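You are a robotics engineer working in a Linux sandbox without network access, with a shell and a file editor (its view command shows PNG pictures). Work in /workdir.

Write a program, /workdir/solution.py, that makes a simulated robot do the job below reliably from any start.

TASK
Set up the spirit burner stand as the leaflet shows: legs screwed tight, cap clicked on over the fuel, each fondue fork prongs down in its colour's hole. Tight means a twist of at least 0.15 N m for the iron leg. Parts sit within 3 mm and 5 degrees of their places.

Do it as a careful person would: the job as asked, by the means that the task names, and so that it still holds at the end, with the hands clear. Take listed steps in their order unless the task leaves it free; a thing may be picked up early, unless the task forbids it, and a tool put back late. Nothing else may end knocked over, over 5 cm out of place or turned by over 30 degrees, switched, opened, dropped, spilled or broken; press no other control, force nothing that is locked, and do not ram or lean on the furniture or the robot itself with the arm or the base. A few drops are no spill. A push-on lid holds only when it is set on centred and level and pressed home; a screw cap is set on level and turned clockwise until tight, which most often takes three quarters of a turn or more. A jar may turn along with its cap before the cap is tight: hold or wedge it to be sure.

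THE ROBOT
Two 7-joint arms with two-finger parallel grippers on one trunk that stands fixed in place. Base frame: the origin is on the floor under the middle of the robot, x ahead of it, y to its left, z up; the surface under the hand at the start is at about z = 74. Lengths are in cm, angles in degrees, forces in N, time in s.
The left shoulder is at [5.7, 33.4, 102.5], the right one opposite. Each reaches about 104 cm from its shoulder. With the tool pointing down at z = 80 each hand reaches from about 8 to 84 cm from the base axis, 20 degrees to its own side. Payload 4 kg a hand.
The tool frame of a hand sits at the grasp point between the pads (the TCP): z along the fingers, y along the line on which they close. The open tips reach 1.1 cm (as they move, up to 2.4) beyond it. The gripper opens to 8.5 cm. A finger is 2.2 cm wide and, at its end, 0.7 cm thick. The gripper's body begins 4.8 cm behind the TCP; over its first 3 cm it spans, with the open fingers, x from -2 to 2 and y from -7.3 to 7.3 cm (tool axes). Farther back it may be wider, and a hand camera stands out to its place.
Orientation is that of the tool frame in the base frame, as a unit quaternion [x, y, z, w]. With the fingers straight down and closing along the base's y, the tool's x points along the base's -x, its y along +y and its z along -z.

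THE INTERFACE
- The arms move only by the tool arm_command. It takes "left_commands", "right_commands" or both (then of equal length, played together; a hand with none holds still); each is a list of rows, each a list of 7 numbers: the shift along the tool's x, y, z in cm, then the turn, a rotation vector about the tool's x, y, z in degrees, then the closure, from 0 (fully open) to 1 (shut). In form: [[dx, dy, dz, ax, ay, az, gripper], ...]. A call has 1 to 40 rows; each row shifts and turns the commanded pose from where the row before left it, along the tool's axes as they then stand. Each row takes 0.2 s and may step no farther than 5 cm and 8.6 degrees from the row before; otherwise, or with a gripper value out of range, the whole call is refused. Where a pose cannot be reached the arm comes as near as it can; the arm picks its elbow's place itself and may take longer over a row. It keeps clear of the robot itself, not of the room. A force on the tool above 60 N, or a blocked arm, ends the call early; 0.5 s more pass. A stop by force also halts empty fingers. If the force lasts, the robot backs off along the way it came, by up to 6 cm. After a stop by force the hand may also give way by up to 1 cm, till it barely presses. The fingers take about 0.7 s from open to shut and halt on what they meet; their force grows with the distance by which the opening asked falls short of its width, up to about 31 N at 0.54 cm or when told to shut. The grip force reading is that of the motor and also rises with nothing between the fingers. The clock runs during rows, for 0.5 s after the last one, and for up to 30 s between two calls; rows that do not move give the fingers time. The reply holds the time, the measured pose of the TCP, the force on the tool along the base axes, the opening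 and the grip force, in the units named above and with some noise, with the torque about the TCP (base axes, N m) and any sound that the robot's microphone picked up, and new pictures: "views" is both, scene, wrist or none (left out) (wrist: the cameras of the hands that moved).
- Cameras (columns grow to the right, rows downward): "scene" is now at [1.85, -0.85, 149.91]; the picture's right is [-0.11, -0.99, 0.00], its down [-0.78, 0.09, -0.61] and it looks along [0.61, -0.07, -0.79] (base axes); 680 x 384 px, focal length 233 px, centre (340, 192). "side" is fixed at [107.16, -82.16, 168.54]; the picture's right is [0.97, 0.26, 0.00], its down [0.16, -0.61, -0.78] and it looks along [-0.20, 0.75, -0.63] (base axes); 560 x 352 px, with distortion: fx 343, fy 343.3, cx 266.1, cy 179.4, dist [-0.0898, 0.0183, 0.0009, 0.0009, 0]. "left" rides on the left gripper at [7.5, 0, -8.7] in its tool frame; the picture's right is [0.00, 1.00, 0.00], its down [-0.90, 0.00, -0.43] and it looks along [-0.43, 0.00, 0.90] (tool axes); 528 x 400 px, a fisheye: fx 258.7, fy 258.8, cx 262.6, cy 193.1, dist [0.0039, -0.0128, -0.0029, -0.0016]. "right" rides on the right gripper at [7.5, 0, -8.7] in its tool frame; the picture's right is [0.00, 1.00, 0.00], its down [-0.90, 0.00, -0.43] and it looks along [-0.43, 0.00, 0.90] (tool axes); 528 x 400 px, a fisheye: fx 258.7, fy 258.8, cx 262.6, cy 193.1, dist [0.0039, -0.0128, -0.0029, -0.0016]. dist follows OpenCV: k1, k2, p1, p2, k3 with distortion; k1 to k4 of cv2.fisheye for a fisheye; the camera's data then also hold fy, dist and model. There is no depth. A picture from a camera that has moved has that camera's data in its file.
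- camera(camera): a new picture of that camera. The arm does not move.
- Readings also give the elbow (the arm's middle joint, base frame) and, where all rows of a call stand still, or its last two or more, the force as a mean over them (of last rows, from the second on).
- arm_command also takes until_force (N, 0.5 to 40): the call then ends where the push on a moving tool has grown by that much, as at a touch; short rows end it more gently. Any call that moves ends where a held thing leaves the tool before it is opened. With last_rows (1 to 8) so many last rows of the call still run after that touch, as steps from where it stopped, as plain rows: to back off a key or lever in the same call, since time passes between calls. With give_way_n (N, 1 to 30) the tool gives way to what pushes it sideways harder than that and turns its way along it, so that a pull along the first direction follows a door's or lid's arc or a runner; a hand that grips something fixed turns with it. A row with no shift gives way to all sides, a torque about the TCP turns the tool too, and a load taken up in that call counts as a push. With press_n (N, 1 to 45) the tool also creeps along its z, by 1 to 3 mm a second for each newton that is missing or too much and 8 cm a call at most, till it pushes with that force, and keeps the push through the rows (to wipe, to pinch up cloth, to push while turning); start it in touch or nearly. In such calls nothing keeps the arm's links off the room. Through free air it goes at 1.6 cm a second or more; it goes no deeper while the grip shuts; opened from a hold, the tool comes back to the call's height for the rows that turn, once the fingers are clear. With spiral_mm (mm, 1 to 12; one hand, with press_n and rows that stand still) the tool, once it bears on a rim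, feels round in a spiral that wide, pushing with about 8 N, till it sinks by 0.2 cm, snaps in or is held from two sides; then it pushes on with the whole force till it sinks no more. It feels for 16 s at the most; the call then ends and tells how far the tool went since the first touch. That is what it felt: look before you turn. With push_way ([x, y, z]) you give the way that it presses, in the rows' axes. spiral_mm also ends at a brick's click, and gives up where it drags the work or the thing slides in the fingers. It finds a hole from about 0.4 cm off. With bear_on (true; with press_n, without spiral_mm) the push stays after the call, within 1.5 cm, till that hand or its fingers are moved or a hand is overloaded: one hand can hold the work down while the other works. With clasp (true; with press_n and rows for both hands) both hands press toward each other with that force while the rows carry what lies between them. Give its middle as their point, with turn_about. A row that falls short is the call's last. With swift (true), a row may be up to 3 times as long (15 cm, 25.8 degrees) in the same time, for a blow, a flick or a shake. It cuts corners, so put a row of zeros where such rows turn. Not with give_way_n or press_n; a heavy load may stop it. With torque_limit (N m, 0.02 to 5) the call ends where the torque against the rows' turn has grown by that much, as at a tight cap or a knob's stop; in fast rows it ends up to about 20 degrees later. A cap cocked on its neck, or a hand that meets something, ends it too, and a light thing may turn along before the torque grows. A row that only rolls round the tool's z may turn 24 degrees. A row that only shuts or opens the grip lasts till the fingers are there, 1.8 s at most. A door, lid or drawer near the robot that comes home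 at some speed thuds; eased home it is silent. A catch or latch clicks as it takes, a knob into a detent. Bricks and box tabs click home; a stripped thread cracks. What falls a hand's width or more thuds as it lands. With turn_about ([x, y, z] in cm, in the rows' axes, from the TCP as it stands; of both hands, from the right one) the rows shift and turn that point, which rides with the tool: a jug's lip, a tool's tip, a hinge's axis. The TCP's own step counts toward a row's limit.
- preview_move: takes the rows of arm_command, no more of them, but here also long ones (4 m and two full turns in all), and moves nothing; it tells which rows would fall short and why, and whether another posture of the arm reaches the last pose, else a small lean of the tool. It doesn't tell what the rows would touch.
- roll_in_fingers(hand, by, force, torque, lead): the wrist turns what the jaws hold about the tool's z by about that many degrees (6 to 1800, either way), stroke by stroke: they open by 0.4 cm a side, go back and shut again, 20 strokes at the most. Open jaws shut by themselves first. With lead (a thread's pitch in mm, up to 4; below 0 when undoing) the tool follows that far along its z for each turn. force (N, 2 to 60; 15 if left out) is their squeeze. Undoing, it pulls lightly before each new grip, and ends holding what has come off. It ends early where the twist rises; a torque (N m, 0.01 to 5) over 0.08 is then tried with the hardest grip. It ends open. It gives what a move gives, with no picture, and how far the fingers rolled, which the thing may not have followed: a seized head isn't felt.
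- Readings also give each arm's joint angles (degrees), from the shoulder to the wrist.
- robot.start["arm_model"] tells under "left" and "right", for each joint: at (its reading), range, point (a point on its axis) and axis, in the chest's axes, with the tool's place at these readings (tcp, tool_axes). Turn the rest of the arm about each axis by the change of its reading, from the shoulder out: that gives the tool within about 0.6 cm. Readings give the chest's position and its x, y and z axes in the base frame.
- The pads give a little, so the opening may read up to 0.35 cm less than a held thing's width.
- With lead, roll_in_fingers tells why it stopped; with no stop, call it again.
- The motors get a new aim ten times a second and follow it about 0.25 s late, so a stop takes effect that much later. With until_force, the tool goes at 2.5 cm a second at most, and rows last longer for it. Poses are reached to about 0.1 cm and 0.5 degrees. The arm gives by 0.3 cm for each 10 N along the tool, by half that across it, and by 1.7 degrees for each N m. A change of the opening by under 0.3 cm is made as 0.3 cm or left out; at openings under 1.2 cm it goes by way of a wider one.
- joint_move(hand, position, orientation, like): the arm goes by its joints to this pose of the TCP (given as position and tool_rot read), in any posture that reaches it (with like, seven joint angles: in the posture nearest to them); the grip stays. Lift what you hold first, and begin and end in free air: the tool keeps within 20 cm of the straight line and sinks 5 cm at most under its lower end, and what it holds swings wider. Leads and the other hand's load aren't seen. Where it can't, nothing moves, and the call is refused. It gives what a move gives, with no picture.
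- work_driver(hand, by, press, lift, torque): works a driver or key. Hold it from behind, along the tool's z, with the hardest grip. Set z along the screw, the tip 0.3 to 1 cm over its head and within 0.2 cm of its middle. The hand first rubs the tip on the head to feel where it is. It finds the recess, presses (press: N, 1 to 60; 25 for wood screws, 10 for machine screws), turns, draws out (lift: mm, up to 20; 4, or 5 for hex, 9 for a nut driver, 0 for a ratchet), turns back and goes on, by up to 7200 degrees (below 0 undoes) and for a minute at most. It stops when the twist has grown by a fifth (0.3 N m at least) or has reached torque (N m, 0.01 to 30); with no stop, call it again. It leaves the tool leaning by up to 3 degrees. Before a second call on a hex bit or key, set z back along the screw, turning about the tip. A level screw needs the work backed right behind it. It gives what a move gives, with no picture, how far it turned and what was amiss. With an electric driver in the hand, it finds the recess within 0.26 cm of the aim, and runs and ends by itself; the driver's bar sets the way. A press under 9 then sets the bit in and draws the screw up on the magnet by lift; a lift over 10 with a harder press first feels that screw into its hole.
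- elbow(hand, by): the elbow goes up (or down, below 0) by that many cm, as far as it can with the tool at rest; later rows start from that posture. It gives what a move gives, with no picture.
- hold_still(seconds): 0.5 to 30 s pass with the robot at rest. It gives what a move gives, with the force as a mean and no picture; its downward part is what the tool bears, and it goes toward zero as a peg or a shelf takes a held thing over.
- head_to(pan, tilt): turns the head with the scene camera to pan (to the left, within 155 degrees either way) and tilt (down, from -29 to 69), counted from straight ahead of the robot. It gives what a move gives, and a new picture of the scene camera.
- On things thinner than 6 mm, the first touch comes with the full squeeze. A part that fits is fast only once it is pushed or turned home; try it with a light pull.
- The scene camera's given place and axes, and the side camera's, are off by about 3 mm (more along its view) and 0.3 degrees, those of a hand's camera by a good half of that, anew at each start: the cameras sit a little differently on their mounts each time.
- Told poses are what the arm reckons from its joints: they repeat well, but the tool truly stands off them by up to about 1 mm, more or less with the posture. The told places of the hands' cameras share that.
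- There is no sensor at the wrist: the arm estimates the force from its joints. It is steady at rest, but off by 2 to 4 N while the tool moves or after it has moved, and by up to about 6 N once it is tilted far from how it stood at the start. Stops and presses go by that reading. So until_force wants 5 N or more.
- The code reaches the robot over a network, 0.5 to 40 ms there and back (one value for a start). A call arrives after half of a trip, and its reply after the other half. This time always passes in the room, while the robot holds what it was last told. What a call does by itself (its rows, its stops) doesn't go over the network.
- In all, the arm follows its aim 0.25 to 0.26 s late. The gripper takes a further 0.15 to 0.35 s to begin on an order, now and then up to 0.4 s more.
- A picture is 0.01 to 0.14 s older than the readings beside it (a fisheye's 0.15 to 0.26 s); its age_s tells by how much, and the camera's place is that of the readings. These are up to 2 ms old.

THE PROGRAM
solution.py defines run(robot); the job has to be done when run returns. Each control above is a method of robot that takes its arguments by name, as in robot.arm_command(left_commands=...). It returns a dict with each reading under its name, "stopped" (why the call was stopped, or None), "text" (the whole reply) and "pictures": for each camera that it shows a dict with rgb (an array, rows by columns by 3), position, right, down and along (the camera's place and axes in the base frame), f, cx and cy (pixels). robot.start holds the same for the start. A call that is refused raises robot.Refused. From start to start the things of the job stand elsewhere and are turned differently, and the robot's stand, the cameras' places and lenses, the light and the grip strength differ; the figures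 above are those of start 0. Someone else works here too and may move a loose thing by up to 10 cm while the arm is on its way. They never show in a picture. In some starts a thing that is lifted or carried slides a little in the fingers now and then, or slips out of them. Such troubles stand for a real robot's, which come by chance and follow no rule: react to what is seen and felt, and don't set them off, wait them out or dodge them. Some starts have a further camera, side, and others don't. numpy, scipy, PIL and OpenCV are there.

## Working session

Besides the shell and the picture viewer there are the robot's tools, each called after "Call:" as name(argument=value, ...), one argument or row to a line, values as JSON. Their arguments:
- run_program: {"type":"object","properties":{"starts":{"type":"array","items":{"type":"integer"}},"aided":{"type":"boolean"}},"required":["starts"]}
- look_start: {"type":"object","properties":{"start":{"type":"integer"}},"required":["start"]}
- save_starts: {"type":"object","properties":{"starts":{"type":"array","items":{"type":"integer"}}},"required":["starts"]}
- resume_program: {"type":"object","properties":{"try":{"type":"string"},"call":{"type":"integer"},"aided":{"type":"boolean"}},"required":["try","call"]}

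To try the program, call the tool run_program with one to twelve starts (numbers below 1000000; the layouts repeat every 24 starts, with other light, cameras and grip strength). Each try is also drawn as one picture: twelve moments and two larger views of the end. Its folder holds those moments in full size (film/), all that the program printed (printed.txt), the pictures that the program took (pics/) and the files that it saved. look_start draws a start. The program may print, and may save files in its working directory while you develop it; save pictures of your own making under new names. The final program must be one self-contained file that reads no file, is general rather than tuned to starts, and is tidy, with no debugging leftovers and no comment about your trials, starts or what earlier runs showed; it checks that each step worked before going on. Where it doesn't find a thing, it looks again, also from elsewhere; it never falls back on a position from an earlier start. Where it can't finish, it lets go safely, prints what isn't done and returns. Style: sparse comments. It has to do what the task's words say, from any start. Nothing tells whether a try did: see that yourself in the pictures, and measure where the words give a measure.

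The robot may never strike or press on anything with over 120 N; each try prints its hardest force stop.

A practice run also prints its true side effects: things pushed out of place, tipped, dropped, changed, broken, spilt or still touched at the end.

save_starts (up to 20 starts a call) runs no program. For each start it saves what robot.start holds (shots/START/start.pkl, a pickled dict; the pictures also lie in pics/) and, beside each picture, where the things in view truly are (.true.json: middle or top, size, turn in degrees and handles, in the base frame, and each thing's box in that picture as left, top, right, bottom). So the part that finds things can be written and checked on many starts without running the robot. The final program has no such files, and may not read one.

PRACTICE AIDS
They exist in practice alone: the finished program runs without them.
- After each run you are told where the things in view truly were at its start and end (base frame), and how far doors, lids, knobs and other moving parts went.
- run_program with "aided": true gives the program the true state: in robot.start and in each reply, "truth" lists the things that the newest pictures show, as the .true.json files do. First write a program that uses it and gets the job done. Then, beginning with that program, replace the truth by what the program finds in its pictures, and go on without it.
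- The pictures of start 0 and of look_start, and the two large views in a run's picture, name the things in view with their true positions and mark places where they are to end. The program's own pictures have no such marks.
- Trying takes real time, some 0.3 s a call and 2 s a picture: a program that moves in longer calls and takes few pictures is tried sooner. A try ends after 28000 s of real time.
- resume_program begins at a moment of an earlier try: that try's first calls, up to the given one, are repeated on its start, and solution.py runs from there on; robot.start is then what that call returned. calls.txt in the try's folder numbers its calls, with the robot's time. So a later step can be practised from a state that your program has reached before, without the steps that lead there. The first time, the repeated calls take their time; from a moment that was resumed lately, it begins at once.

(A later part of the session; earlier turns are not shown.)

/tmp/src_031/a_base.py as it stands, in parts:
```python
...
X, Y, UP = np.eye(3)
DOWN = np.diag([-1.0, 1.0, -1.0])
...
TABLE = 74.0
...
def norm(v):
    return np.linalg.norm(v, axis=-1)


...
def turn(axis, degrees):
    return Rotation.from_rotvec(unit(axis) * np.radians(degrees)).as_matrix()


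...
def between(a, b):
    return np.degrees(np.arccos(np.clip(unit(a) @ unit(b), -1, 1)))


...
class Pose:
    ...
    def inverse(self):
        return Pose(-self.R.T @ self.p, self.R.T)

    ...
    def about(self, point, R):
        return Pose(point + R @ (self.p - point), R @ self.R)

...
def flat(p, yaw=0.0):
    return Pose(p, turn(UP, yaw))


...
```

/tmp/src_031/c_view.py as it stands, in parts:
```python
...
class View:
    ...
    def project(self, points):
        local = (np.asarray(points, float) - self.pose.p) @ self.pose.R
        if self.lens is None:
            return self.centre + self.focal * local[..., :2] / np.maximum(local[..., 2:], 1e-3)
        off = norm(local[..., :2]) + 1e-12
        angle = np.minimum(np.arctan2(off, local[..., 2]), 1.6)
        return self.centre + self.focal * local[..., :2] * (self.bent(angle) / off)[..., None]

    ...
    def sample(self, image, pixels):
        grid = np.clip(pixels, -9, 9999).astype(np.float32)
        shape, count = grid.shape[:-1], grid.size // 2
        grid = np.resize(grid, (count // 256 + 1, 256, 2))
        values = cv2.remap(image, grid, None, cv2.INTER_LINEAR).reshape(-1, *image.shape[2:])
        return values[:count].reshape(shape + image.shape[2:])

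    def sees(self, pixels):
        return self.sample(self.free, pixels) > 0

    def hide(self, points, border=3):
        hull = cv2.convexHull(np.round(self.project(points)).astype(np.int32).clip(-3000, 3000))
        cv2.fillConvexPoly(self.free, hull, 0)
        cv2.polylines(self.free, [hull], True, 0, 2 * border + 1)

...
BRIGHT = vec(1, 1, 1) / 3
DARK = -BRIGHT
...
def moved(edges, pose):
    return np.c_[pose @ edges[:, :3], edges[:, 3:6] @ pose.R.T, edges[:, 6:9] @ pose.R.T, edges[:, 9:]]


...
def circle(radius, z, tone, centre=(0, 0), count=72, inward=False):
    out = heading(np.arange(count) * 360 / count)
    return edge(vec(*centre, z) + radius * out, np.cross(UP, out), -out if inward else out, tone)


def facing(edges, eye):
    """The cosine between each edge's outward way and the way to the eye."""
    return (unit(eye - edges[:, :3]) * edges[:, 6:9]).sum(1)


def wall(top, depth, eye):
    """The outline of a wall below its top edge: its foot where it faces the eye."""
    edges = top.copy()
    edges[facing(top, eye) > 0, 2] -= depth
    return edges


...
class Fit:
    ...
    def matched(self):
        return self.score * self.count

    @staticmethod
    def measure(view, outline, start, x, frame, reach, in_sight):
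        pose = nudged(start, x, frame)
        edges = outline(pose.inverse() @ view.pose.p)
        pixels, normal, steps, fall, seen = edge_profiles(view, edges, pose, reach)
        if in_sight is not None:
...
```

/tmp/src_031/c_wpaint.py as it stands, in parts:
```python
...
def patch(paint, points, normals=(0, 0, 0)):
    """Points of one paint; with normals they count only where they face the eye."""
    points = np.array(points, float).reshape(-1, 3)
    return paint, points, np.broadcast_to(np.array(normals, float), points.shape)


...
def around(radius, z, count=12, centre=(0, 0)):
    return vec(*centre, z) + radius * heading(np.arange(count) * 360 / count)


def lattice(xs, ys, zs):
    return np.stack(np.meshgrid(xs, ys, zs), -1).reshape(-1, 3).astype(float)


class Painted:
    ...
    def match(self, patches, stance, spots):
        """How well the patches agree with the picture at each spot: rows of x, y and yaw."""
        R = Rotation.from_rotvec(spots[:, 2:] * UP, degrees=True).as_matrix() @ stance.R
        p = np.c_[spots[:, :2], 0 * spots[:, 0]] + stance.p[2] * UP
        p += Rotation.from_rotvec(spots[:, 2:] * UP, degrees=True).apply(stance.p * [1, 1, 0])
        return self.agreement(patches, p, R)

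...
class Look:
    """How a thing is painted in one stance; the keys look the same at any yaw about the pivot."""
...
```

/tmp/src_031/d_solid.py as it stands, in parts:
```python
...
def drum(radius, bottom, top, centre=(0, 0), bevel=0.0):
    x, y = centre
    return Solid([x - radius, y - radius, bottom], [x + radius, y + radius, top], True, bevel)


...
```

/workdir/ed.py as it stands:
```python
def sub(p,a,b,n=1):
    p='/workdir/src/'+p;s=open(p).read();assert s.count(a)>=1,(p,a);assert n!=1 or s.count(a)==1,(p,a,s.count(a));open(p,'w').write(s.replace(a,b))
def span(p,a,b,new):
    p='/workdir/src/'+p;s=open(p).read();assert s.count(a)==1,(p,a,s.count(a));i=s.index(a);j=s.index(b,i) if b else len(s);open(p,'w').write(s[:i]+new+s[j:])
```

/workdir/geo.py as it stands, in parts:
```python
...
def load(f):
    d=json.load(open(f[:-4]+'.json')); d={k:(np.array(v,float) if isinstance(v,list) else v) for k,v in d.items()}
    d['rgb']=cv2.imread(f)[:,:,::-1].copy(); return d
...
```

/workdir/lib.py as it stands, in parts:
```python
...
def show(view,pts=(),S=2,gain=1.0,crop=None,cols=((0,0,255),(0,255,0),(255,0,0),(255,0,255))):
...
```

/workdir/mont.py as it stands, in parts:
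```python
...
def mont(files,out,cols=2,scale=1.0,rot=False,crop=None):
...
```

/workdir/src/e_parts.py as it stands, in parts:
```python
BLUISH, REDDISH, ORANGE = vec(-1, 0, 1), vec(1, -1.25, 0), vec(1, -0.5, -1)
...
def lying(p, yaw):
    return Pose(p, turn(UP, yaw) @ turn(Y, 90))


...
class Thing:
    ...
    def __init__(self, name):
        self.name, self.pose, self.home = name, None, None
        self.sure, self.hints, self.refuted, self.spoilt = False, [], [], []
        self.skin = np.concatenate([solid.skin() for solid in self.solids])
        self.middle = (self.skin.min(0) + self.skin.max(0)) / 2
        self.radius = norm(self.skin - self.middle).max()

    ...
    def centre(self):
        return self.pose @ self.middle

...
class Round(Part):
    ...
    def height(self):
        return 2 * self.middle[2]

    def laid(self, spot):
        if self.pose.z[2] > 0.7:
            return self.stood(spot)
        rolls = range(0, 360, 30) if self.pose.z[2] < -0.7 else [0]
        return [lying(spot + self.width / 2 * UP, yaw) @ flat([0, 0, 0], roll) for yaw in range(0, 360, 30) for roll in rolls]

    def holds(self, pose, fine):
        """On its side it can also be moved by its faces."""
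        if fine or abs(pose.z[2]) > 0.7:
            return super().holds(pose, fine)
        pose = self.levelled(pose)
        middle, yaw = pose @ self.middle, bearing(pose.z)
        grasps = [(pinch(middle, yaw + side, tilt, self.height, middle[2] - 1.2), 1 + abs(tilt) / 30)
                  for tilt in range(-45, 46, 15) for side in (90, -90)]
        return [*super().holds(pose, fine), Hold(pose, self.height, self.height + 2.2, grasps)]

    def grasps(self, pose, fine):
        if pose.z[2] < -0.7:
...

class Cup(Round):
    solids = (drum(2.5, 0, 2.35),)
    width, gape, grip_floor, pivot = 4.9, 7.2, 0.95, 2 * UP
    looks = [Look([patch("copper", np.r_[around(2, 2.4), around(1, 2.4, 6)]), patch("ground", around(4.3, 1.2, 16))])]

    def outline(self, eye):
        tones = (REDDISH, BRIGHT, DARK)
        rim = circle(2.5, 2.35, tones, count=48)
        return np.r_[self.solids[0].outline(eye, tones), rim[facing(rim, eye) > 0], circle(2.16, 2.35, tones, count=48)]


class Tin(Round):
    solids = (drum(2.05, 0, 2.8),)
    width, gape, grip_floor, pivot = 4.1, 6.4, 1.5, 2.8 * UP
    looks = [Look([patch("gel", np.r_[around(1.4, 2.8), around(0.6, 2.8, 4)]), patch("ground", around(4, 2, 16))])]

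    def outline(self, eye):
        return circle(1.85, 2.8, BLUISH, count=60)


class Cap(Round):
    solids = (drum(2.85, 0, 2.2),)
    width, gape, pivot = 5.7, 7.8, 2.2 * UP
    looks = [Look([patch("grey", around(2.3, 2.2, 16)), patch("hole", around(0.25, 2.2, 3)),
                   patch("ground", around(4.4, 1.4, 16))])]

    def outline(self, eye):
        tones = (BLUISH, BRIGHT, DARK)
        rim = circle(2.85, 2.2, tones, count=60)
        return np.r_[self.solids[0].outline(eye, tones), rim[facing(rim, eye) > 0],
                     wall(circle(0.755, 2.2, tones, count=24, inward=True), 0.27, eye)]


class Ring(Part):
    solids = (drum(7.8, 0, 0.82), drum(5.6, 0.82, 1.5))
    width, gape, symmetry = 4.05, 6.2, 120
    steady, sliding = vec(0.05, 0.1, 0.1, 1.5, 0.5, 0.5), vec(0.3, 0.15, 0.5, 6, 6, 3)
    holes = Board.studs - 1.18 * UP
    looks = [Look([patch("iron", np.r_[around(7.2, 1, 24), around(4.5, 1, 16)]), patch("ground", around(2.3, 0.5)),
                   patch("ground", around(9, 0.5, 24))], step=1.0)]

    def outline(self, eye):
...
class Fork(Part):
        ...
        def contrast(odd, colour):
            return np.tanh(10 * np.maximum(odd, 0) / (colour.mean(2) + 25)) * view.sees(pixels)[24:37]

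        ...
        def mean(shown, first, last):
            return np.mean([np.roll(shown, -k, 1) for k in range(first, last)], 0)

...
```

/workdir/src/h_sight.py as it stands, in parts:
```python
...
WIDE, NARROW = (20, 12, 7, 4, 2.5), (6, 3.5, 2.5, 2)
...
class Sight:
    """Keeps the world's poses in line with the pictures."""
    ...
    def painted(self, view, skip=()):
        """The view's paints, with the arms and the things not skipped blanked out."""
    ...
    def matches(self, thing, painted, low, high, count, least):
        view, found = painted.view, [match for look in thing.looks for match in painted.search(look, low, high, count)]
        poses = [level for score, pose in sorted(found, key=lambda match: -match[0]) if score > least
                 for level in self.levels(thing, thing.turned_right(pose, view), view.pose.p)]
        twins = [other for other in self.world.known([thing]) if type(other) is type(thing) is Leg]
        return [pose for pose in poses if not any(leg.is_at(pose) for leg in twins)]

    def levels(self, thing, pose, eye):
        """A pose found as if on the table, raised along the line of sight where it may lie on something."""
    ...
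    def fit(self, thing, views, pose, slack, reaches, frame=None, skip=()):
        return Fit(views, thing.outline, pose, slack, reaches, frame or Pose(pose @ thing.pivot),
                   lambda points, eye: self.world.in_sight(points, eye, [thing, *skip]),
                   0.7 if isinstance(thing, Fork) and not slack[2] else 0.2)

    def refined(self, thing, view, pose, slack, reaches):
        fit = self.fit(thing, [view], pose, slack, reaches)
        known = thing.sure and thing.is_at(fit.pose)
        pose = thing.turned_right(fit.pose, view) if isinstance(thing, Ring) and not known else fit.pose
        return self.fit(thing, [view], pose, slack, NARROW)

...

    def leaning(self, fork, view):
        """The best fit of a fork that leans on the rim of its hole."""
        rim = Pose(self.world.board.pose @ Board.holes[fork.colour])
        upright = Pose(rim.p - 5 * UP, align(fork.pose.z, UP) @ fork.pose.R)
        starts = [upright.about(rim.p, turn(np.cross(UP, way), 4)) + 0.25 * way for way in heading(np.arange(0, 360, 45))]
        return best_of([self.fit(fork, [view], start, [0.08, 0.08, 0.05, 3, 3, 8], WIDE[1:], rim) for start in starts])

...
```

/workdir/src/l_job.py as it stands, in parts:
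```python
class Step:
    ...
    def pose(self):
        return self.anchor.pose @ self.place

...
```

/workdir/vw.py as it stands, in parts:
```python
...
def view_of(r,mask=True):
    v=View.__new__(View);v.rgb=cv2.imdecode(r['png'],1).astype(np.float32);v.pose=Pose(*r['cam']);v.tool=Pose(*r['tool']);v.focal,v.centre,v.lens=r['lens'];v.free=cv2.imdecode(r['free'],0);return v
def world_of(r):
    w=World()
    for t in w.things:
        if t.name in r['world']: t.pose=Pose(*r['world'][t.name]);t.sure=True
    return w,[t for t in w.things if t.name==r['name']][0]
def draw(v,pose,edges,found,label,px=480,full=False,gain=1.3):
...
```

```bash
cd /workdir && cat > t70.py <<'EOF'
from vw import *
ims=[]
for s in (3,13,16,35):
    R=pickle.load(open(f'runs/039_start{s}/wide.pkl','rb'))
    print(s,len(R),[(r['kind'][0],r['name'].split()[-1],r['n']) for r in R])
    for r in R:
        if r['kind']=='view':
            v=view_of(r)
            T=[t for t in r['truth'] if t['name']==r['name']]
            if not T: continue
            c=v.project(np.array(T[0]['centre'],float))
            im=show(v,[],3,1.2,(c,48)); im=cv2.resize(im,(240,240)); cv2.putText(im,f"{s} {r['n']} {r['name'][-3:]} {T[0]['tilt']:.0f}",(3,14),0,.45,(0,255,255),1); ims.append(im)
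print(len(ims)); print(T)
mont(ims[:48],'v/a.png',8)
EOF
python t70.py
```

```text
3 44 [('c', 'tin', 106), ('v', 'tin', 111), ('v', 'tin', 115), ('v', 'tin', 122), ('c', 'cup', 162), ('v', 'cup', 167), ('v', 'cup', 171), ('v', 'cup', 175), ('c', 'cap', 210), ('v', 'cap', 216), ('v', 'cap', 220), ('v', 'cap', 223), ('w', 'board', 227), ('w', 'board', 229), ('w', 'board', 231), ('w', 'board', 234), ('w', 'board', 237), ('w', 'board', 240), ('w', 'board', 243), ('w', 'board', 248), ('w', 'board', 251), ('c', 'cup', 260), ('c', 'cup', 263), ('c', 'cup', 266), ('c', 'cup', 289), ('v', 'cup', 294), ('v', 'cup', 298), ('v', 'cup', 302), ('c', 'cap', 307), ('c', 'cap', 310), ('c', 'cap', 313), ('c', 'cap', 336), ('v', 'cap', 342), ('v', 'cap', 346), ('v', 'cap', 351), ('w', 'board', 355), ('w', 'board', 357), ('w', 'board', 359), ('w', 'board', 362), ('w', 'board', 365), ('w', 'board', 368), ('w', 'board', 371), ('w', 'board', 376), ('w', 'board', 379)]
13 43 [('c', 'tin', 104), ('v', 'tin', 109), ('v', 'tin', 113), ('v', 'tin', 117), ('c', 'cup', 153), ('v', 'cup', 159), ('v', 'cup', 162), ('v', 'cup', 166), ('c', 'cap', 203), ('v', 'cap', 207), ('v', 'cap', 211), ('v', 'cap', 215), ('w', 'board', 219), ('w', 'board', 221), ('w', 'board', 223), ('w', 'board', 226), ('w', 'board', 229), ('w', 'board', 232), ('w', 'board', 235), ('w', 'board', 240), ('w', 'board', 243), ('c', 'tin', 253), ('c', 'tin', 256), ('c', 'cup', 265), ('c', 'cup', 268), ('c', 'cup', 271), ('c', 'cup', 303), ('c', 'cap', 312), ('c', 'cap', 315), ('c', 'cap', 318), ('c', 'cap', 341), ('v', 'cap', 347), ('v', 'cap', 351), ('v', 'cap', 356), ('w', 'board', 360), ('w', 'board', 362), ('w', 'board', 364), ('w', 'board', 368), ('w', 'board', 371), ('w', 'board', 374), ('w', 'board', 377), ('w', 'board', 382),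 ('w', 'board', 385)]
16 30 [('c', 'tin', 101), ('v', 'tin', 107), ('v', 'tin', 111), ('v', 'tin', 114), ('c', 'cup', 152), ('v', 'cup', 157), ('v', 'cup', 162), ('v', 'cup', 165), ('c', 'cap', 202), ('v', 'cap', 207), ('v', 'cap', 211), ('v', 'cap', 215), ('w', 'board', 219), ('w', 'board', 221), ('w', 'board', 223), ('w', 'board', 226), ('w', 'board', 229), ('w', 'board', 232), ('w', 'board', 235), ('w', 'board', 240), ('w', 'board', 243), ('w', 'board', 248), ('w', 'board', 250), ('w', 'board', 252), ('w', 'board', 255), ('w', 'board', 258), ('w', 'board', 261), ('w', 'board', 264), ('w', 'board', 269), ('w', 'board', 272)]
35 40 [('c', 'cup', 123), ('v', 'cup', 127), ('v', 'cup', 131), ('v', 'cup', 134), ('c', 'cap', 169), ('v', 'cap', 174), ('v', 'cap', 178), ('v', 'cap', 182), ('w', 'board', 188), ('w', 'board', 190), ('w', 'board', 192), ('w', 'board', 195), ('w', 'board', 198), ('w', 'board', 201), ('w', 'board', 204), ('w', 'board', 209), ('w', 'board', 212), ('c', 'cup', 222), ('c', 'cup', 225), ('c', 'cup', 228), ('c', 'cup', 253), ('v', 'cup', 260), ('v', 'cup', 264), ('v', 'cup', 269), ('c', 'cap', 278), ('c', 'cap', 281), ('c', 'cap', 284), ('c', 'cap', 308), ('v', 'cap', 313), ('v', 'cap', 317), ('v', 'cap', 322), ('w', 'board', 326), ('w', 'board', 328), ('w', 'board', 330), ('w', 'board', 333), ('w', 'board', 336), ('w', 'board', 339), ('w', 'board', 342), ('w', 'board', 347), ('w', 'board', 350)]
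36
[]
```

View /workdir/v/a.png

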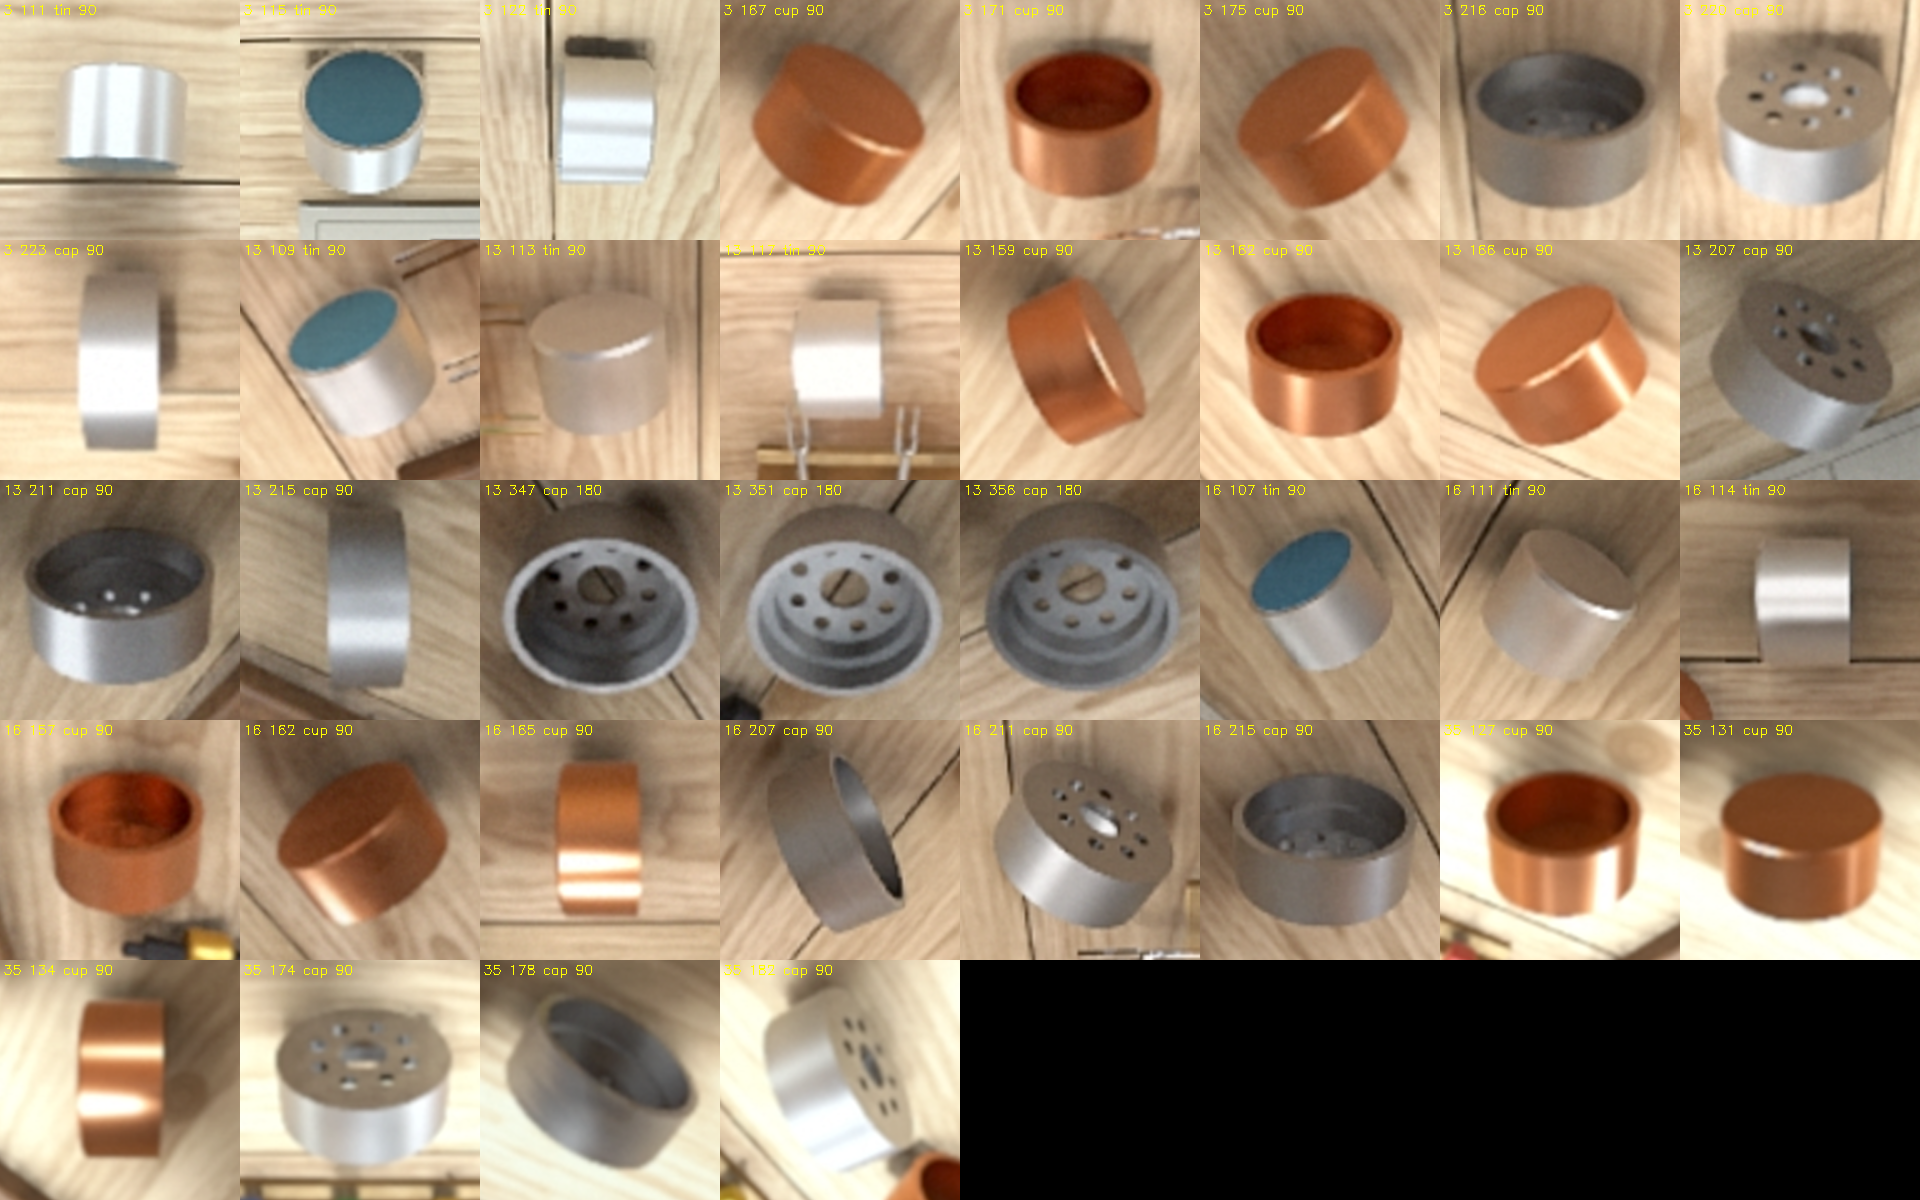

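```bash
cd /workdir && cat ed.py && cp -r src /tmp/src_039 && PYTHONPATH=. python - <<'EOF'
from ed import *
f='e_parts.py'
sub(f,'''        self.sure, self.hints, self.refuted, self.spoilt = False, [], [], []
''','''        self.sure, self.upset = False, False
        self.hints, self.refuted, self.spoilt = [], [], []
''')
sub(f,'''        return 2 * self.middle[2]

''','''        return 2 * self.middle[2]

    @property
    def looks(self):
        """Upright and, once it has been dropped, as a blob on its side or on its head."""
        looks = [self.upright]
        for stance in (lying([0, 0, TABLE + self.width / 2], 0), Pose([0, 0, TABLE + self.height], DOWN)) * self.upset:
            inside, outside = (stance.inverse() @ (stance @ self.middle + around(radius, 0)) for radius in (0.9, 4.4))
            looks.append(Look([patch(self.paint, inside), patch("ground", outside)], stance=stance, pivot=self.middle))
        return looks

    def outline(self, eye):
        """The drum, with what shows on the face that is toward the eye."""
        body, z = self.solids[0], np.clip(eye[2], 0, self.height)
        rim = circle(body.half[0], z, self.tones, count=54)
        face = [rim[facing(rim, eye) > 0], *self.marks(eye)] if abs(eye[2] - z) > 0.15 * norm(eye) else []
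        return np.concatenate([body.outline(eye, self.tones), *face])

''')
span(f,'class Cup(Round):','class Ring(Part):','''class Cup(Round):
    solids, paint, tones = (drum(2.5, 0, 2.35),), "copper", (REDDISH, BRIGHT, DARK)
    width, gape, grip_floor, pivot = 4.9, 7.2, 0.95, 2 * UP
    upright = Look([patch("copper", np.r_[around(2, 2.4), around(1, 2.4, 6)]), patch("ground", around(4.3, 1.2, 16))])

    def marks(self, eye):
        return [circle(2.16, 2.35, self.tones, count=48)] if eye[2] > 0 else []


class Tin(Round):
    solids, paint, tones = (drum(2.05, 0, 2.8),), "steel", (BLUISH, BRIGHT, DARK)
    width, gape, grip_floor, pivot = 4.1, 6.4, 1.5, 2.8 * UP
    upright = Look([patch("gel", np.r_[around(1.4, 2.8), around(0.6, 2.8, 4)]), patch("ground", around(4, 2, 16))])
    gel = circle(1.85, 2.8, BLUISH, count=60)

    def marks(self, eye):
        return [self.gel] if eye[2] > 0 else []

    def outline(self, eye):
        """Upright, its wall mirrors the table."""
        return super().outline(eye) if self.upset else self.gel


class Cap(Round):
    solids, paint, tones = (drum(2.85, 0, 2.2),), "steel", (BLUISH, BRIGHT, DARK)
    width, gape, pivot = 5.7, 7.8, 2.2 * UP
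    upright = Look([patch("grey", around(2.3, 2.2, 16)), patch("hole", around(0.25, 2.2, 3)), patch("ground", around(4.4, 1.4, 16))])

    def marks(self, eye):
        if eye[2] < 0:
            return [circle(2.55, 0, self.tones, count=48)]
        return [wall(circle(0.755, 2.2, self.tones, count=24, inward=True), 0.27, eye)]


''')
sub('c_wpaint.py','''    "card":''','''    "steel": ((-0.6, -0.04), (0.08, 0.4), (-1.6, 0.9)),
    "card":''')
sub('c_view.py','''        return self.score * self.count
''','''        return self.score * self.count

    @property
    def merit(self):
        """The edges found less those missed."""
        return 2 * self.matched - self.count
''')
sub('h_sight.py','''    def leaning(self''','''    def toppled(self, part, view, reach):
        """The best fit of a round part in any stance."""
        middle = part.centre[:2]
        found = self.matches(part, self.painted(view, [part]), middle - reach, middle + reach, 1, 0.3)[:6]
        starts = [pose.about(pose @ part.middle, turn(UP, yaw)) for pose in found
                  for yaw in (range(0, 360, 30) if abs(pose.z[2]) < 0.7 else [0])]
        self.all = [self.refined(part, view, pose, part.slack, WIDE[1:]) for pose in starts]
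        return max(self.all, key=lambda fit: fit.merit, default=None)

    def leaning(self''')
EOF
cat > t71.py <<'EOF'
from vw import *
ims=[];rng=np.random.default_rng(0)
for s in (3,13,16,35):
    R=pickle.load(open(f'runs/039_start{s}/wide.pkl','rb'))
    for r in R:
        if r['kind']=='wide': continue
        v=view_of(r);w,p=world_of(r);S=Sight(w);p.upset=True
        T=[t for t in r['truth'] if t['name']==r['name']]
        plan=p.pose; p.pose=flat(plan.p+np.r_[rng.uniform(-5,5,2),0]);p.sure=False
        t=time.time();f=S.toppled(p,v,13)
        if f is None: print(s,r['n'],r['name'],'none');continue
        off=between(f.pose.z,plan.z); e=norm(f.pose@p.middle-np.array(T[0]['centre'])) if T else -1
        rev=max([g.merit for g in S.all if between(g.pose.z,f.pose.z)>150],default=-99); oth=max([g.merit for g in S.all if 30<between(g.pose.z,f.pose.z)<150],default=-99)
        print(s,r['n'],r['kind'][0],r['name'][-3:],T and round(T[0]['tilt']),f"sc {f.score:.2f}/{f.count} merit {f.merit:.0f} rev {rev:.0f} oth {oth:.0f} | z {f.pose.z[2]:.0f} off {off:.0f} err {e:.2f} elev {90-between(v.pose.p-f.pose@p.middle,f.pose.z):.0f} {time.time()-t:.1f}s")
        ims.append(draw(v,f.pose,f.edges,f.found,f"{s} {r['n']} {f.score:.2f}",240))
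mont(ims[:40],'v/a.png',8);mont(ims[40:],'v/b.png',8)
EOF
python t71.py
```

```text
def sub(p,a,b,n=1):
    p='/workdir/src/'+p;s=open(p).read();assert s.count(a)>=1,(p,a);assert n!=1 or s.count(a)==1,(p,a,s.count(a));open(p,'w').write(s.replace(a,b))
def span(p,a,b,new):
    p='/workdir/src/'+p;s=open(p).read();assert s.count(a)==1,(p,a,s.count(a));i=s.index(a);j=s.index(b,i) if b else len(s);open(p,'w').write(s[:i]+new+s[j:])
3 106 c tin 90 sc 0.75/153 merit 75 rev -9 oth 20 | z -0 off 3 err 0.09 elev 16 1.7s
3 111 v tin 90 sc 0.74/66 merit 32 rev 28 oth 12 | z 0 off 87 err 0.32 elev -2 1.5s
3 115 v tin 90 sc 0.74/152 merit 72 rev 38 oth -10 | z -0 off 2 err 0.19 elev 56 1.6s
3 122 v tin 90 sc 0.85/68 merit 48 rev 48 oth 4 | z -0 off 175 err 0.31 elev -8 1.7s
3 162 c cup 90 sc 0.46/74 merit -6 rev -8 oth -13 | z -0 off 92 err 2.18 elev -7 1.3s
3 167 v cup 90 sc 0.84/99 merit 67 rev 35 oth -26 | z 0 off 0 err 0.13 elev -29 1.7s
3 171 v cup 90 sc 0.81/147 merit 91 rev 39 oth 16 | z 0 off 0 err 0.14 elev 36 1.8s
3 175 v cup 90 sc 0.84/99 merit 67 rev 51 oth -14 | z 0 off 0 err 0.14 elev -29 1.7s
3 210 c cap 90 sc 0.51/81 merit 1 rev 1 oth -11 | z -0 off 85 err 2.00 elev 7 1.3s
3 216 v cap 90 sc 0.71/153 merit 65 rev -15 oth 3 | z 0 off 0 err 0.07 elev -33 1.9s
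3 220 v cap 90 sc 0.54/81 merit 7 rev -1 oth -28 | z 0 off 81 err 3.28 elev 10 1.4s
3 223 v cap 90 sc 0.97/76 merit 72 rev 70 oth -50 | z 0 off 1 err 0.07 elev 2 1.8s
3 260 c cup 90 sc 0.87/97 merit 71 rev 25 oth 20 | z 0 off 0 err 0.31 elev -60 1.3s
3 263 c cup 90 sc 0.35/89 merit -27 rev -86 oth -29 | z -1 off 90 err 2.52 elev -32 1.3s
3 266 c cup 90 sc 0.71/90 merit 38 rev -49 oth -23 | z -0 off 6 err 0.35 elev -73 1.3s
3 289 c cup [] sc 0.43/99 merit -13 rev -65 oth -14 | z 0 off 90 err -1.00 elev -31 1.3s
3 294 v cup [] sc 0.97/97 merit 91 rev 43 oth -20 | z -1 off 0 err -1.00 elev -53 1.8s
3 298 v cup [] sc 0.84/98 merit 66 rev 16 oth -8 | z -1 off 0 err -1.00 elev -54 1.8s
3 302 v cup [] sc 0.93/97 merit 83 rev 25 oth -12 | z -1 off 0 err -1.00 elev -54 1.8s
3 307 c cap [] sc 0.43/81 merit -11 rev -15 oth -20 | z 0 off 94 err -1.00 elev 6 1.8s
3 310 c cap [] sc 0.35/72 merit -22 rev -26 oth -23 | z 0 off 93 err -1.00 elev -3 1.5s
3 313 c cap [] sc 0.17/30 merit -20 rev -23 oth -32 | z 0 off 90 err -1.00 elev -7 2.5s
3 336 c cap [] sc 0.48/81 merit -3 rev -3 oth -5 | z -0 off 90 err -1.00 elev -6 2.0s
3 342 v cap [] sc 0.43/129 merit -17 rev -44 oth -18 | z 0 off 90 err -1.00 elev 29 1.5s
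3 346 v cap [] sc 0.48/81 merit -3 rev -5 oth -25 | z -0 off 90 err -1.00 elev -10 2.0s
3 351 v cap [] sc 0.80/151 merit 91 rev 39 oth -23 | z -1 off 0 err -1.00 elev -53 1.5s
13 104 c tin 90 sc 0.42/93 merit -15 rev -22 oth -26 | z 0 off 122 err 3.09 elev -21 0.9s
13 109 v tin 90 sc 0.56/93 merit 11 rev -17 oth -4 | z 0 off 179 err 0.33 elev -34 1.9s
13 113 v tin 90 sc 0.47/68 merit -4 rev -4 oth -29 | z -0 off 101 err 7.52 elev 6 1.8s
13 117 v tin 90 sc 0.82/68 merit 44 rev 42 oth -12 | z 0 off 179 err 0.09 elev -4 1.7s
13 153 c cup 90 sc 0.46/99 merit -7 rev -29 oth -16 | z -0 off 175 err 0.50 elev -19 1.1s
13 159 v cup 90 sc 0.73/147 merit 67 rev 57 oth -19 | z 0 off 180 err 0.11 elev 14 1.2s
13 162 v cup 90 sc 0.80/147 merit 89 rev 51 oth 6 | z 0 off 0 err 0.12 elev 36 1.7s
13 166 v cup 90 sc 0.83/98 merit 64 rev 38 oth -17 | z 0 off 1 err 0.13 elev -28 1.8s
13 203 c cap 90 sc 0.40/81 merit -17 rev -25 oth -18 | z -0 off 90 err 3.52 elev -5 2.0s
13 207 v cap 90 sc 0.91/129 merit 107 rev -35 oth -13 | z -0 off 1 err 0.06 elev 32 1.9s
13 211 v cap 90 sc 0.86/153 merit 109 rev 73 oth 0 | z -0 off 0 err 0.11 elev -32 1.9s
13 215 v cap 90 sc 0.95/76 merit 68 rev 66 oth -10 | z 0 off 1 err 0.12 elev 3 1.9s
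13 253 c tin 90 sc 0.53/66 merit 4 rev 2 oth -14 | z 0 off 90 err 12.18 elev 3 1.8s
13 256 c tin 90 sc 0.42/53 merit -9 rev -11 oth -21 | z 0 off 115 err 9.87 elev -1 1.8s
13 265 c cup 90 sc 0.91/98 merit 80 rev 34 oth -4 | z 0 off 0 err 0.16 elev -49 1.8s
13 268 c cup 90 sc 0.97/66 merit 62 rev -24 oth -5 | z 0 off 1 err 0.18 elev -56 1.3s
13 271 c cup 90 sc 0.94/34 merit 30 rev 0 oth 0 | z 0 off 0 err 0.18 elev -64 1.4s
13 303 c cup 90 sc 0.36/70 merit -20 rev -22 oth -24 | z 0 off 84 err 0.91 elev -1 1.9s
13 312 c cap 90 sc 0.51/152 merit 2 rev -99 oth -5 | z -1 off 90 err 1.82 elev -45 1.5s
13 315 c cap 90 sc 0.47/112 merit -6 rev -8 oth -20 | z 0 off 116 err 2.35 elev 26 1.5s
13 318 c cap 90 sc 0.53/47 merit 3 rev 2 oth 3 | z -0 off 122 err 2.12 elev 21 1.4s
13 341 c cap 180 sc 0.95/152 merit 138 rev -99 oth -12 | z -1 off 0 err 0.12 elev -52 2.0s
13 347 v cap 180 sc 0.88/152 merit 114 rev 64 oth 12 | z -1 off 0 err 0.09 elev -54 2.0s
13 351 v cap 180 sc 0.93/152 merit 130 rev -99 oth -4 | z -1 off 0 err 0.06 elev -54 1.9s
13 356 v cap 180 sc 0.90/151 merit 121 rev -99 oth -6 | z -1 off 0 err 0.12 elev -54 2.0s
16 101 c tin 90 sc 0.49/89 merit -1 rev -63 oth -22 | z -0 off 179 err 8.15 elev -77 1.3s
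16 107 v tin 90 sc 0.75/153 merit 75 rev 29 oth 2 | z 0 off 0 err 0.18 elev 32 1.9s
16 111 v tin 90 sc 0.78/93 merit 53 rev 1 oth -1 | z 0 off 1 err 0.13 elev -27 1.9s
16 114 v tin 90 sc 0.86/64 merit 46 rev 46 oth 3 | z 0 off 180 err 0.15 elev -3 1.8s
16 152 c cup 90 sc 0.76/141 merit 73 rev 5 oth 4 | z 0 off 6 err 0.33 elev 74 1.7s
16 157 v cup 90 sc 0.82/147 merit 93 rev 51 oth 14 | z 0 off 1 err 0.20 elev 36 1.6s
16 162 v cup 90 sc 0.77/99 merit 53 rev 29 oth -4 | z 0 off 1 err 0.12 elev -27 1.6s
16 165 v cup 90 sc 0.77/74 merit 40 rev 40 oth -19 | z -0 off 1 err 0.78 elev 3 1.2s
16 202 c cap 90 sc 0.81/129 merit 79 rev 27 oth -4 | z -0 off 1 err 0.07 elev 21 1.8s
16 207 v cap 90 sc 0.84/154 merit 104 rev 54 oth -17 | z 0 off 1 err 0.07 elev -13 1.9s
16 211 v cap 90 sc 0.88/129 merit 99 rev 33 oth 1 | z 0 off 1 err 0.09 elev 32 2.0s
16 215 v cap 90 sc 0.80/153 merit 91 rev 10 oth -3 | z 0 off 0 err 0.05 elev -33 1.9s
35 123 c cup 90 sc 0.50/96 merit 0 rev 0 oth -2 | z -0 off 157 err 1.18 elev -62 0.8s
35 127 v cup 90 sc 0.59/146 merit 26 rev 10 oth 6 | z -0 off 1 err 0.20 elev 36 1.8s
35 131 v cup 90 sc 0.61/99 merit 21 rev -6 oth -24 | z -0 off 1 err 0.14 elev -33 1.4s
35 134 v cup 90 sc 0.77/70 merit 38 rev 38 oth -30 | z -0 off 1 err 0.16 elev 2 1.9s
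35 169 c cap 90 sc 0.27/70 merit -32 rev -32 oth -53 | z -0 off 90 err 8.28 elev 0 2.1s
35 174 v cap 90 sc 0.28/81 merit -35 rev -41 oth -50 | z 0 off 57 err 5.62 elev 9 2.0s
35 178 v cap 90 sc 0.33/81 merit -27 rev -27 oth -31 | z -0 off 179 err 11.41 elev 10 1.9s
35 182 v cap 90 sc 0.47/76 merit -4 rev -14 oth -35 | z -0 off 1 err 7.57 elev 2 2.0s
35 222 c cup 90 sc 0.76/97 merit 51 rev 3 oth -8 | z 0 off 3 err 0.12 elev -58 1.8s
35 225 c cup 90 sc 0.80/49 merit 29 rev -2 oth -8 | z -0 off 2 err 0.14 elev -65 1.3s
35 228 c cup 90 sc 0.33/30 merit -10 rev -10 oth -11 | z -0 off 89 err 3.35 elev 4 1.2s
35 253 c cup [] sc 0.45/142 merit -14 rev -35 oth -28 | z 1 off 180 err -1.00 elev 67 1.2s
35 260 v cup [] sc 0.88/98 merit 74 rev 8 oth -20 | z -1 off 0 err -1.00 elev -54 1.2s
35 264 v cup [] sc 0.53/97 merit 5 rev -23 oth -18 | z -1 off 0 err -1.00 elev -55 1.2s
35 269 v cup [] sc 0.59/97 merit 17 rev -19 oth -12 | z -1 off 0 err -1.00 elev -54 1.6s
35 278 c cap [] sc 0.40/129 merit -27 rev -37 oth -31 | z 0 off 132 err -1.00 elev 38 1.7s
35 281 c cap [] sc 0.44/57 merit -7 rev -19 oth -18 | z -0 off 33 err -1.00 elev 5 2.3s
35 284 c cap [] sc 0.48/154 merit -6 rev -99 oth -6 | z -1 off 90 err -1.00 elev -14 1.7s
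35 308 c cap [] sc 0.23/81 merit -43 rev -43 oth -44 | z -0 off 90 err -1.00 elev 8 1.7s
35 313 v cap [] sc 0.55/154 merit 16 rev -20 oth -43 | z 0 off 90 err -1.00 elev -13 1.7s
35 317 v cap [] sc 0.46/153 merit -13 rev -17 oth -25 | z 0 off 90 err -1.00 elev -13 1.7s
35 322 v cap [] sc 0.35/81 merit -25 rev -30 oth -48 | z 0 off 90 err -1.00 elev -11 1.7s
```

```bash
cd /workdir && PYTHONPATH=. python - <<'EOF'
from ed import *
span('h_sight.py','    def toppled(self','    def leaning(self','''    def toppled(self, part, view, reach):
        """The best fit of a round part in any stance, near where its paint shows."""
        middle, steps, found = part.centre[:2], np.arange(-3, 3.1, 0.25), []
        for blob in self.matches(part, self.painted(view, [part]), middle - reach, middle + reach, 1, 0.15)[:6]:
            for yaw in range(0, 360, 12) if abs(blob.z[2]) < 0.7 else [0]:
                pose = blob.about(blob @ part.middle, turn(UP, yaw))
                edges, shifts = moved(part.outline(pose.inverse() @ view.pose.p)[::2], pose), lattice(steps, steps, [0])
                merits = (view.contrast(edges, shifts) - 0.4).sum(1)
                found.append((merits.max(), pose + shifts[np.argmax(merits)]))
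        starts = [pose for _, pose in sorted(found, key=lambda match: -match[0])[:8]]
        starts += [pose.about(pose @ part.middle, turn(UP, 180)) for pose in starts if abs(pose.z[2]) < 0.7]
        self.all = [self.refined(part, view, pose, part.slack, NARROW) for pose in starts]
        return max(self.all, key=lambda fit: fit.merit, default=None)

''')
sub('c_view.py','''    def hide(self, points''','''    def contrast(self, edges, shifts):
        """How much the colours differ across each edge, from 0 to 1, for each of the shifts."""
        pixels = [self.project(edges[:, :3] + side * edges[:, 6:9] + shifts[:, None]) for side in (-0.16, 0.16)]
        inside, outside = (self.sample(self.rgb, side) for side in pixels)
        step = np.tanh(8 * norm(inside - outside) / ((inside + outside).mean(-1) + 50))
        return np.where(self.sees(pixels[0]) & self.sees(pixels[1]), step, 0.4)

    def hide(self, points''')
EOF
python t71.py > /tmp/o.txt; awk '{split($0,a,"off "); split(a[2],b," "); if (b[1]>10 || b[3]>0.5) print}' /tmp/o.txt; wc -l /tmp/o.txt
```

```text
3 111 v tin 90 sc 0.59/68 merit 12 rev 10 oth 5 | z -0 off 169 err 0.47 elev -10 1.0s
3 122 v tin 90 sc 0.53/92 merit 6 rev -35 oth -99 | z 0 off 91 err 1.08 elev -54 1.5s
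13 117 v tin 90 sc 0.46/93 merit -7 rev -23 oth -35 | z 0 off 93 err 2.25 elev -45 1.6s
13 159 v cup 90 sc 0.73/147 merit 67 rev 57 oth -30 | z -0 off 180 err 0.11 elev 14 1.5s
13 256 c tin 90 sc 0.40/70 merit -14 rev -62 oth -18 | z 0 off 46 err 3.14 elev -46 1.7s
16 165 v cup 90 sc 0.81/74 merit 46 rev 46 oth -53 | z -0 off 178 err 0.12 elev -4 1.4s
35 134 v cup 90 sc 0.77/70 merit 38 rev 38 oth -9 | z 0 off 179 err 0.16 elev -2 1.5s
35 169 c cap 90 sc 0.29/125 merit -53 rev -59 oth -53 | z -0 off 11 err 1.69 elev 68 2.2s
35 174 v cap 90 sc 0.36/81 merit -23 rev -25 oth -46 | z -0 off 91 err 4.92 elev 11 2.1s
35 278 c cap [] sc 0.44/151 merit -19 rev -33 oth -29 | z 0 off 11 err -1.00 elev -61 2.2s
35 281 c cap [] sc 0.40/116 merit -24 rev -38 oth -31 | z -0 off 168 err -1.00 elev 31 2.5s
35 284 c cap [] sc 0.45/80 merit -8 rev -16 oth -16 | z 0 off 166 err -1.00 elev 70 1.9s
35 308 c cap [] sc 0.64/107 merit 29 rev 4 oth -6 | z -0 off 90 err -1.00 elev -12 2.1s
35 313 v cap [] sc 0.54/154 merit 12 rev -16 oth -45 | z -0 off 90 err -1.00 elev -12 2.2s
35 317 v cap [] sc 0.44/153 merit -17 rev -19 oth -27 | z 0 off 90 err -1.00 elev -16 2.1s
35 322 v cap [] sc 0.49/81 merit -1 rev -1 oth -44 | z -0 off 90 err -1.00 elev 9 2.1s
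85 /tmp/o.txt
```

```bash
cd /workdir && sed -i 's/^        ims.append(draw/        if off>10 or e>0.5 or f.score<0.6: ims.append(draw/; s/;mont(ims\[40:\],.*$//' t71.py && python t71.py > /tmp/o.txt; grep -c . /tmp/o.txt
```

```text
85
```

View /workdir/v/a.png

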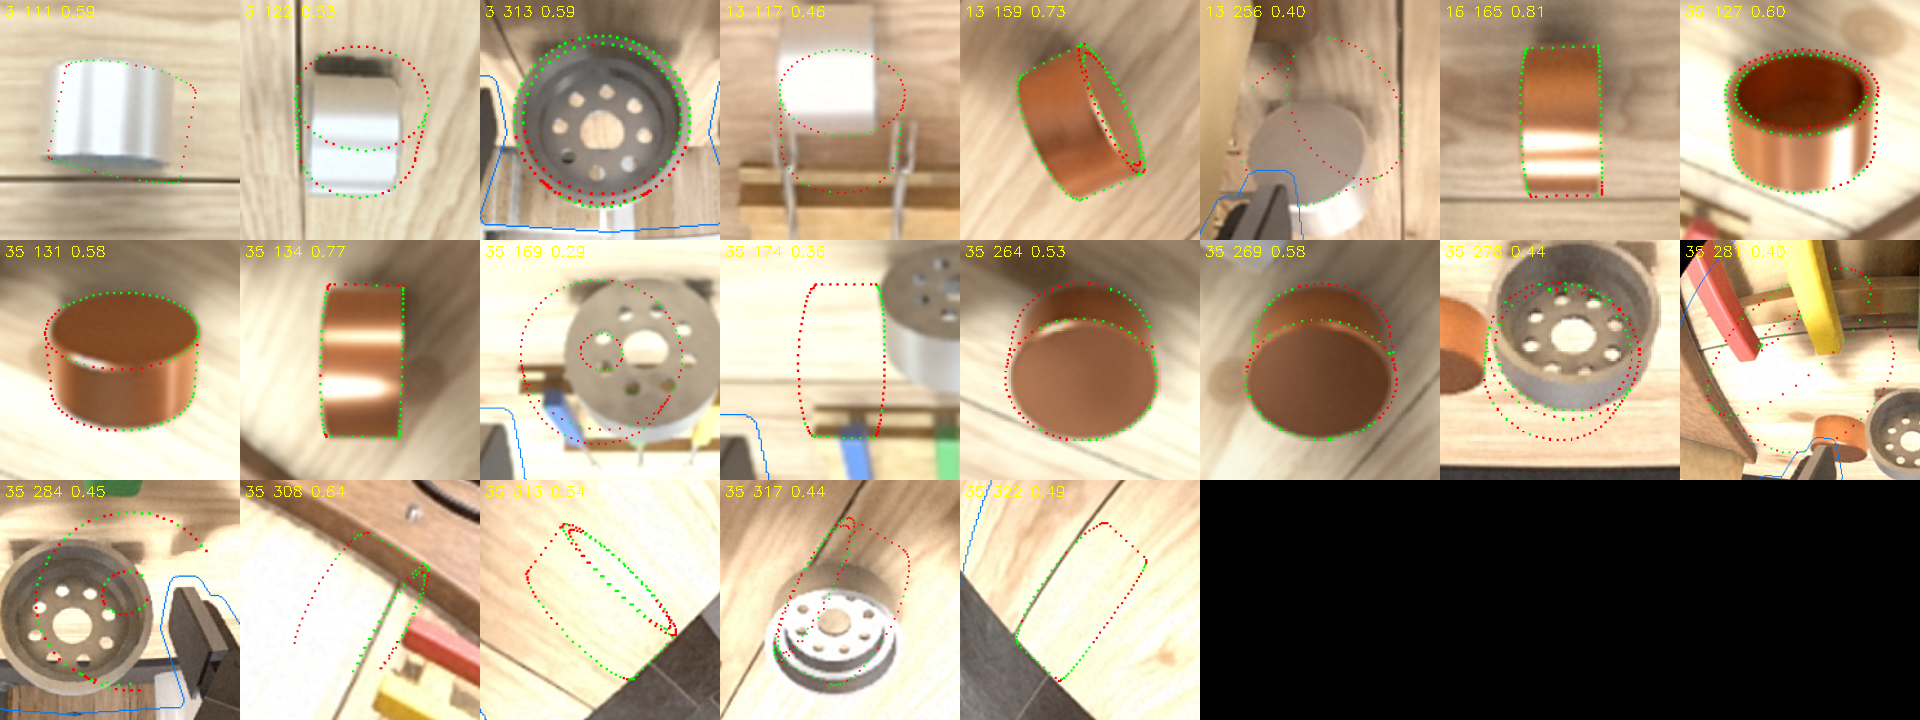

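```bash
cd /workdir && PYTHONPATH=. python - <<'EOF'
from ed import *
span('h_sight.py','    def toppled(self','    def leaning(self','''    def toppled(self, part, view, reach):
        """The best fit of a round part in any stance, going by its edges alone."""
        clear, eye, found = self.painted(view, [part]).view, view.pose.p, []
        tiles, steps = np.arange(2.5 - reach, reach, 5), np.arange(-2.4, 2.5, 0.3)
        shifts = lattice(steps, steps, [0])
        for look, spot in itertools.product(part.looks, part.centre * [1, 1, 0] + lattice(tiles, tiles, [0])):
            for yaw in range(0, 360, 15) if abs(look.stance.z[2]) < 0.7 else [0]:
                for pose in self.levels(part, flat(spot, yaw) @ (look.stance + -look.pivot * [1, 1, 0]), eye):
                    edges = moved(part.outline(pose.inverse() @ eye)[::3], pose)
                    merits = (clear.contrast(edges, shifts) - THR).sum(1)
                    found.append((merits.max(), pose + shifts[np.argmax(merits)]))
        starts = [pose for _, pose in sorted(found, key=lambda match: -match[0])[:16]]
        starts += [pose.about(pose @ part.middle, turn(UP, 180)) for pose in starts if abs(pose.z[2]) < 0.7]
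        self.all = [self.refined(part, view, pose, part.slack, WIDE[2:]) for pose in starts]
        return max(self.all, key=lambda fit: fit.merit)

''')
sub('c_view.py','step, 0.4)','step, THR - 0.1)')
EOF
sed -i 's/^ims=\[\];/ims=[];import lib;lib.THR=float(sys.argv[1]);/' t71.py
(python t71.py 0.4 > /tmp/o1.txt &  python t71.py 0.6 > /tmp/o2.txt; wait); for f in /tmp/o1.txt /tmp/o2.txt; do awk '{split($0,a,"off "); split(a[2],b," "); if (b[1]>10 || b[3]>0.5) print}' $f; wc -l $f; done
```

```text
3 111 v tin 90 sc 0.77/66 merit 36 rev 34 oth 28 | z 0 off 88 err 0.32 elev -2 3.5s
3 122 v tin 90 sc 0.68/68 merit 24 rev 22 oth 10 | z -0 off 176 err 1.20 elev -6 3.6s
3 313 c cap [] sc 0.70/119 merit 47 rev 24 oth -11 | z 0 off 172 err -1.00 elev 74 4.2s
13 117 v tin 90 sc 0.81/68 merit 42 rev 42 oth -5 | z 0 off 179 err 0.09 elev -4 4.0s
13 159 v cup 90 sc 0.73/147 merit 67 rev 57 oth 16 | z -0 off 180 err 0.11 elev 14 3.4s
13 215 v cap 90 sc 0.93/76 merit 66 rev 66 oth -14 | z -0 off 179 err 0.12 elev -3 4.1s
16 165 v cup 90 sc 0.79/70 merit 40 rev 40 oth -1 | z 0 off 180 err 0.17 elev -3 4.1s
35 308 c cap [] sc 0.66/68 merit 22 rev 22 oth 0 | z 0 off 90 err -1.00 elev 0 4.2s
85 /tmp/o1.txt
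3 111 v tin 90 sc 0.77/66 merit 36 rev 34 oth 28 | z 0 off 88 err 0.32 elev -2 3.8s
3 122 v tin 90 sc 0.82/66 merit 42 rev 42 oth 10 | z -0 off 178 err 1.23 elev -2 3.5s
3 313 c cap [] sc 0.70/119 merit 47 rev 24 oth -11 | z 0 off 172 err -1.00 elev 74 4.5s
13 113 v tin 90 sc 0.91/23 merit 19 rev 19 oth 14 | z 0 off 178 err 11.45 elev 2 4.0s
13 117 v tin 90 sc 0.81/68 merit 42 rev 42 oth 5 | z 0 off 179 err 0.09 elev -4 3.8s
13 159 v cup 90 sc 0.73/147 merit 67 rev 57 oth 16 | z -0 off 180 err 0.11 elev 14 3.5s
13 215 v cap 90 sc 0.93/76 merit 66 rev 66 oth 11 | z -0 off 179 err 0.12 elev -3 4.2s
16 165 v cup 90 sc 0.79/70 merit 40 rev 40 oth 15 | z 0 off 180 err 0.17 elev -3 3.5s
35 308 c cap [] sc 0.66/74 merit 24 rev 24 oth -4 | z -0 off 90 err -1.00 elev -2 3.9s
85 /tmp/o2.txt
```

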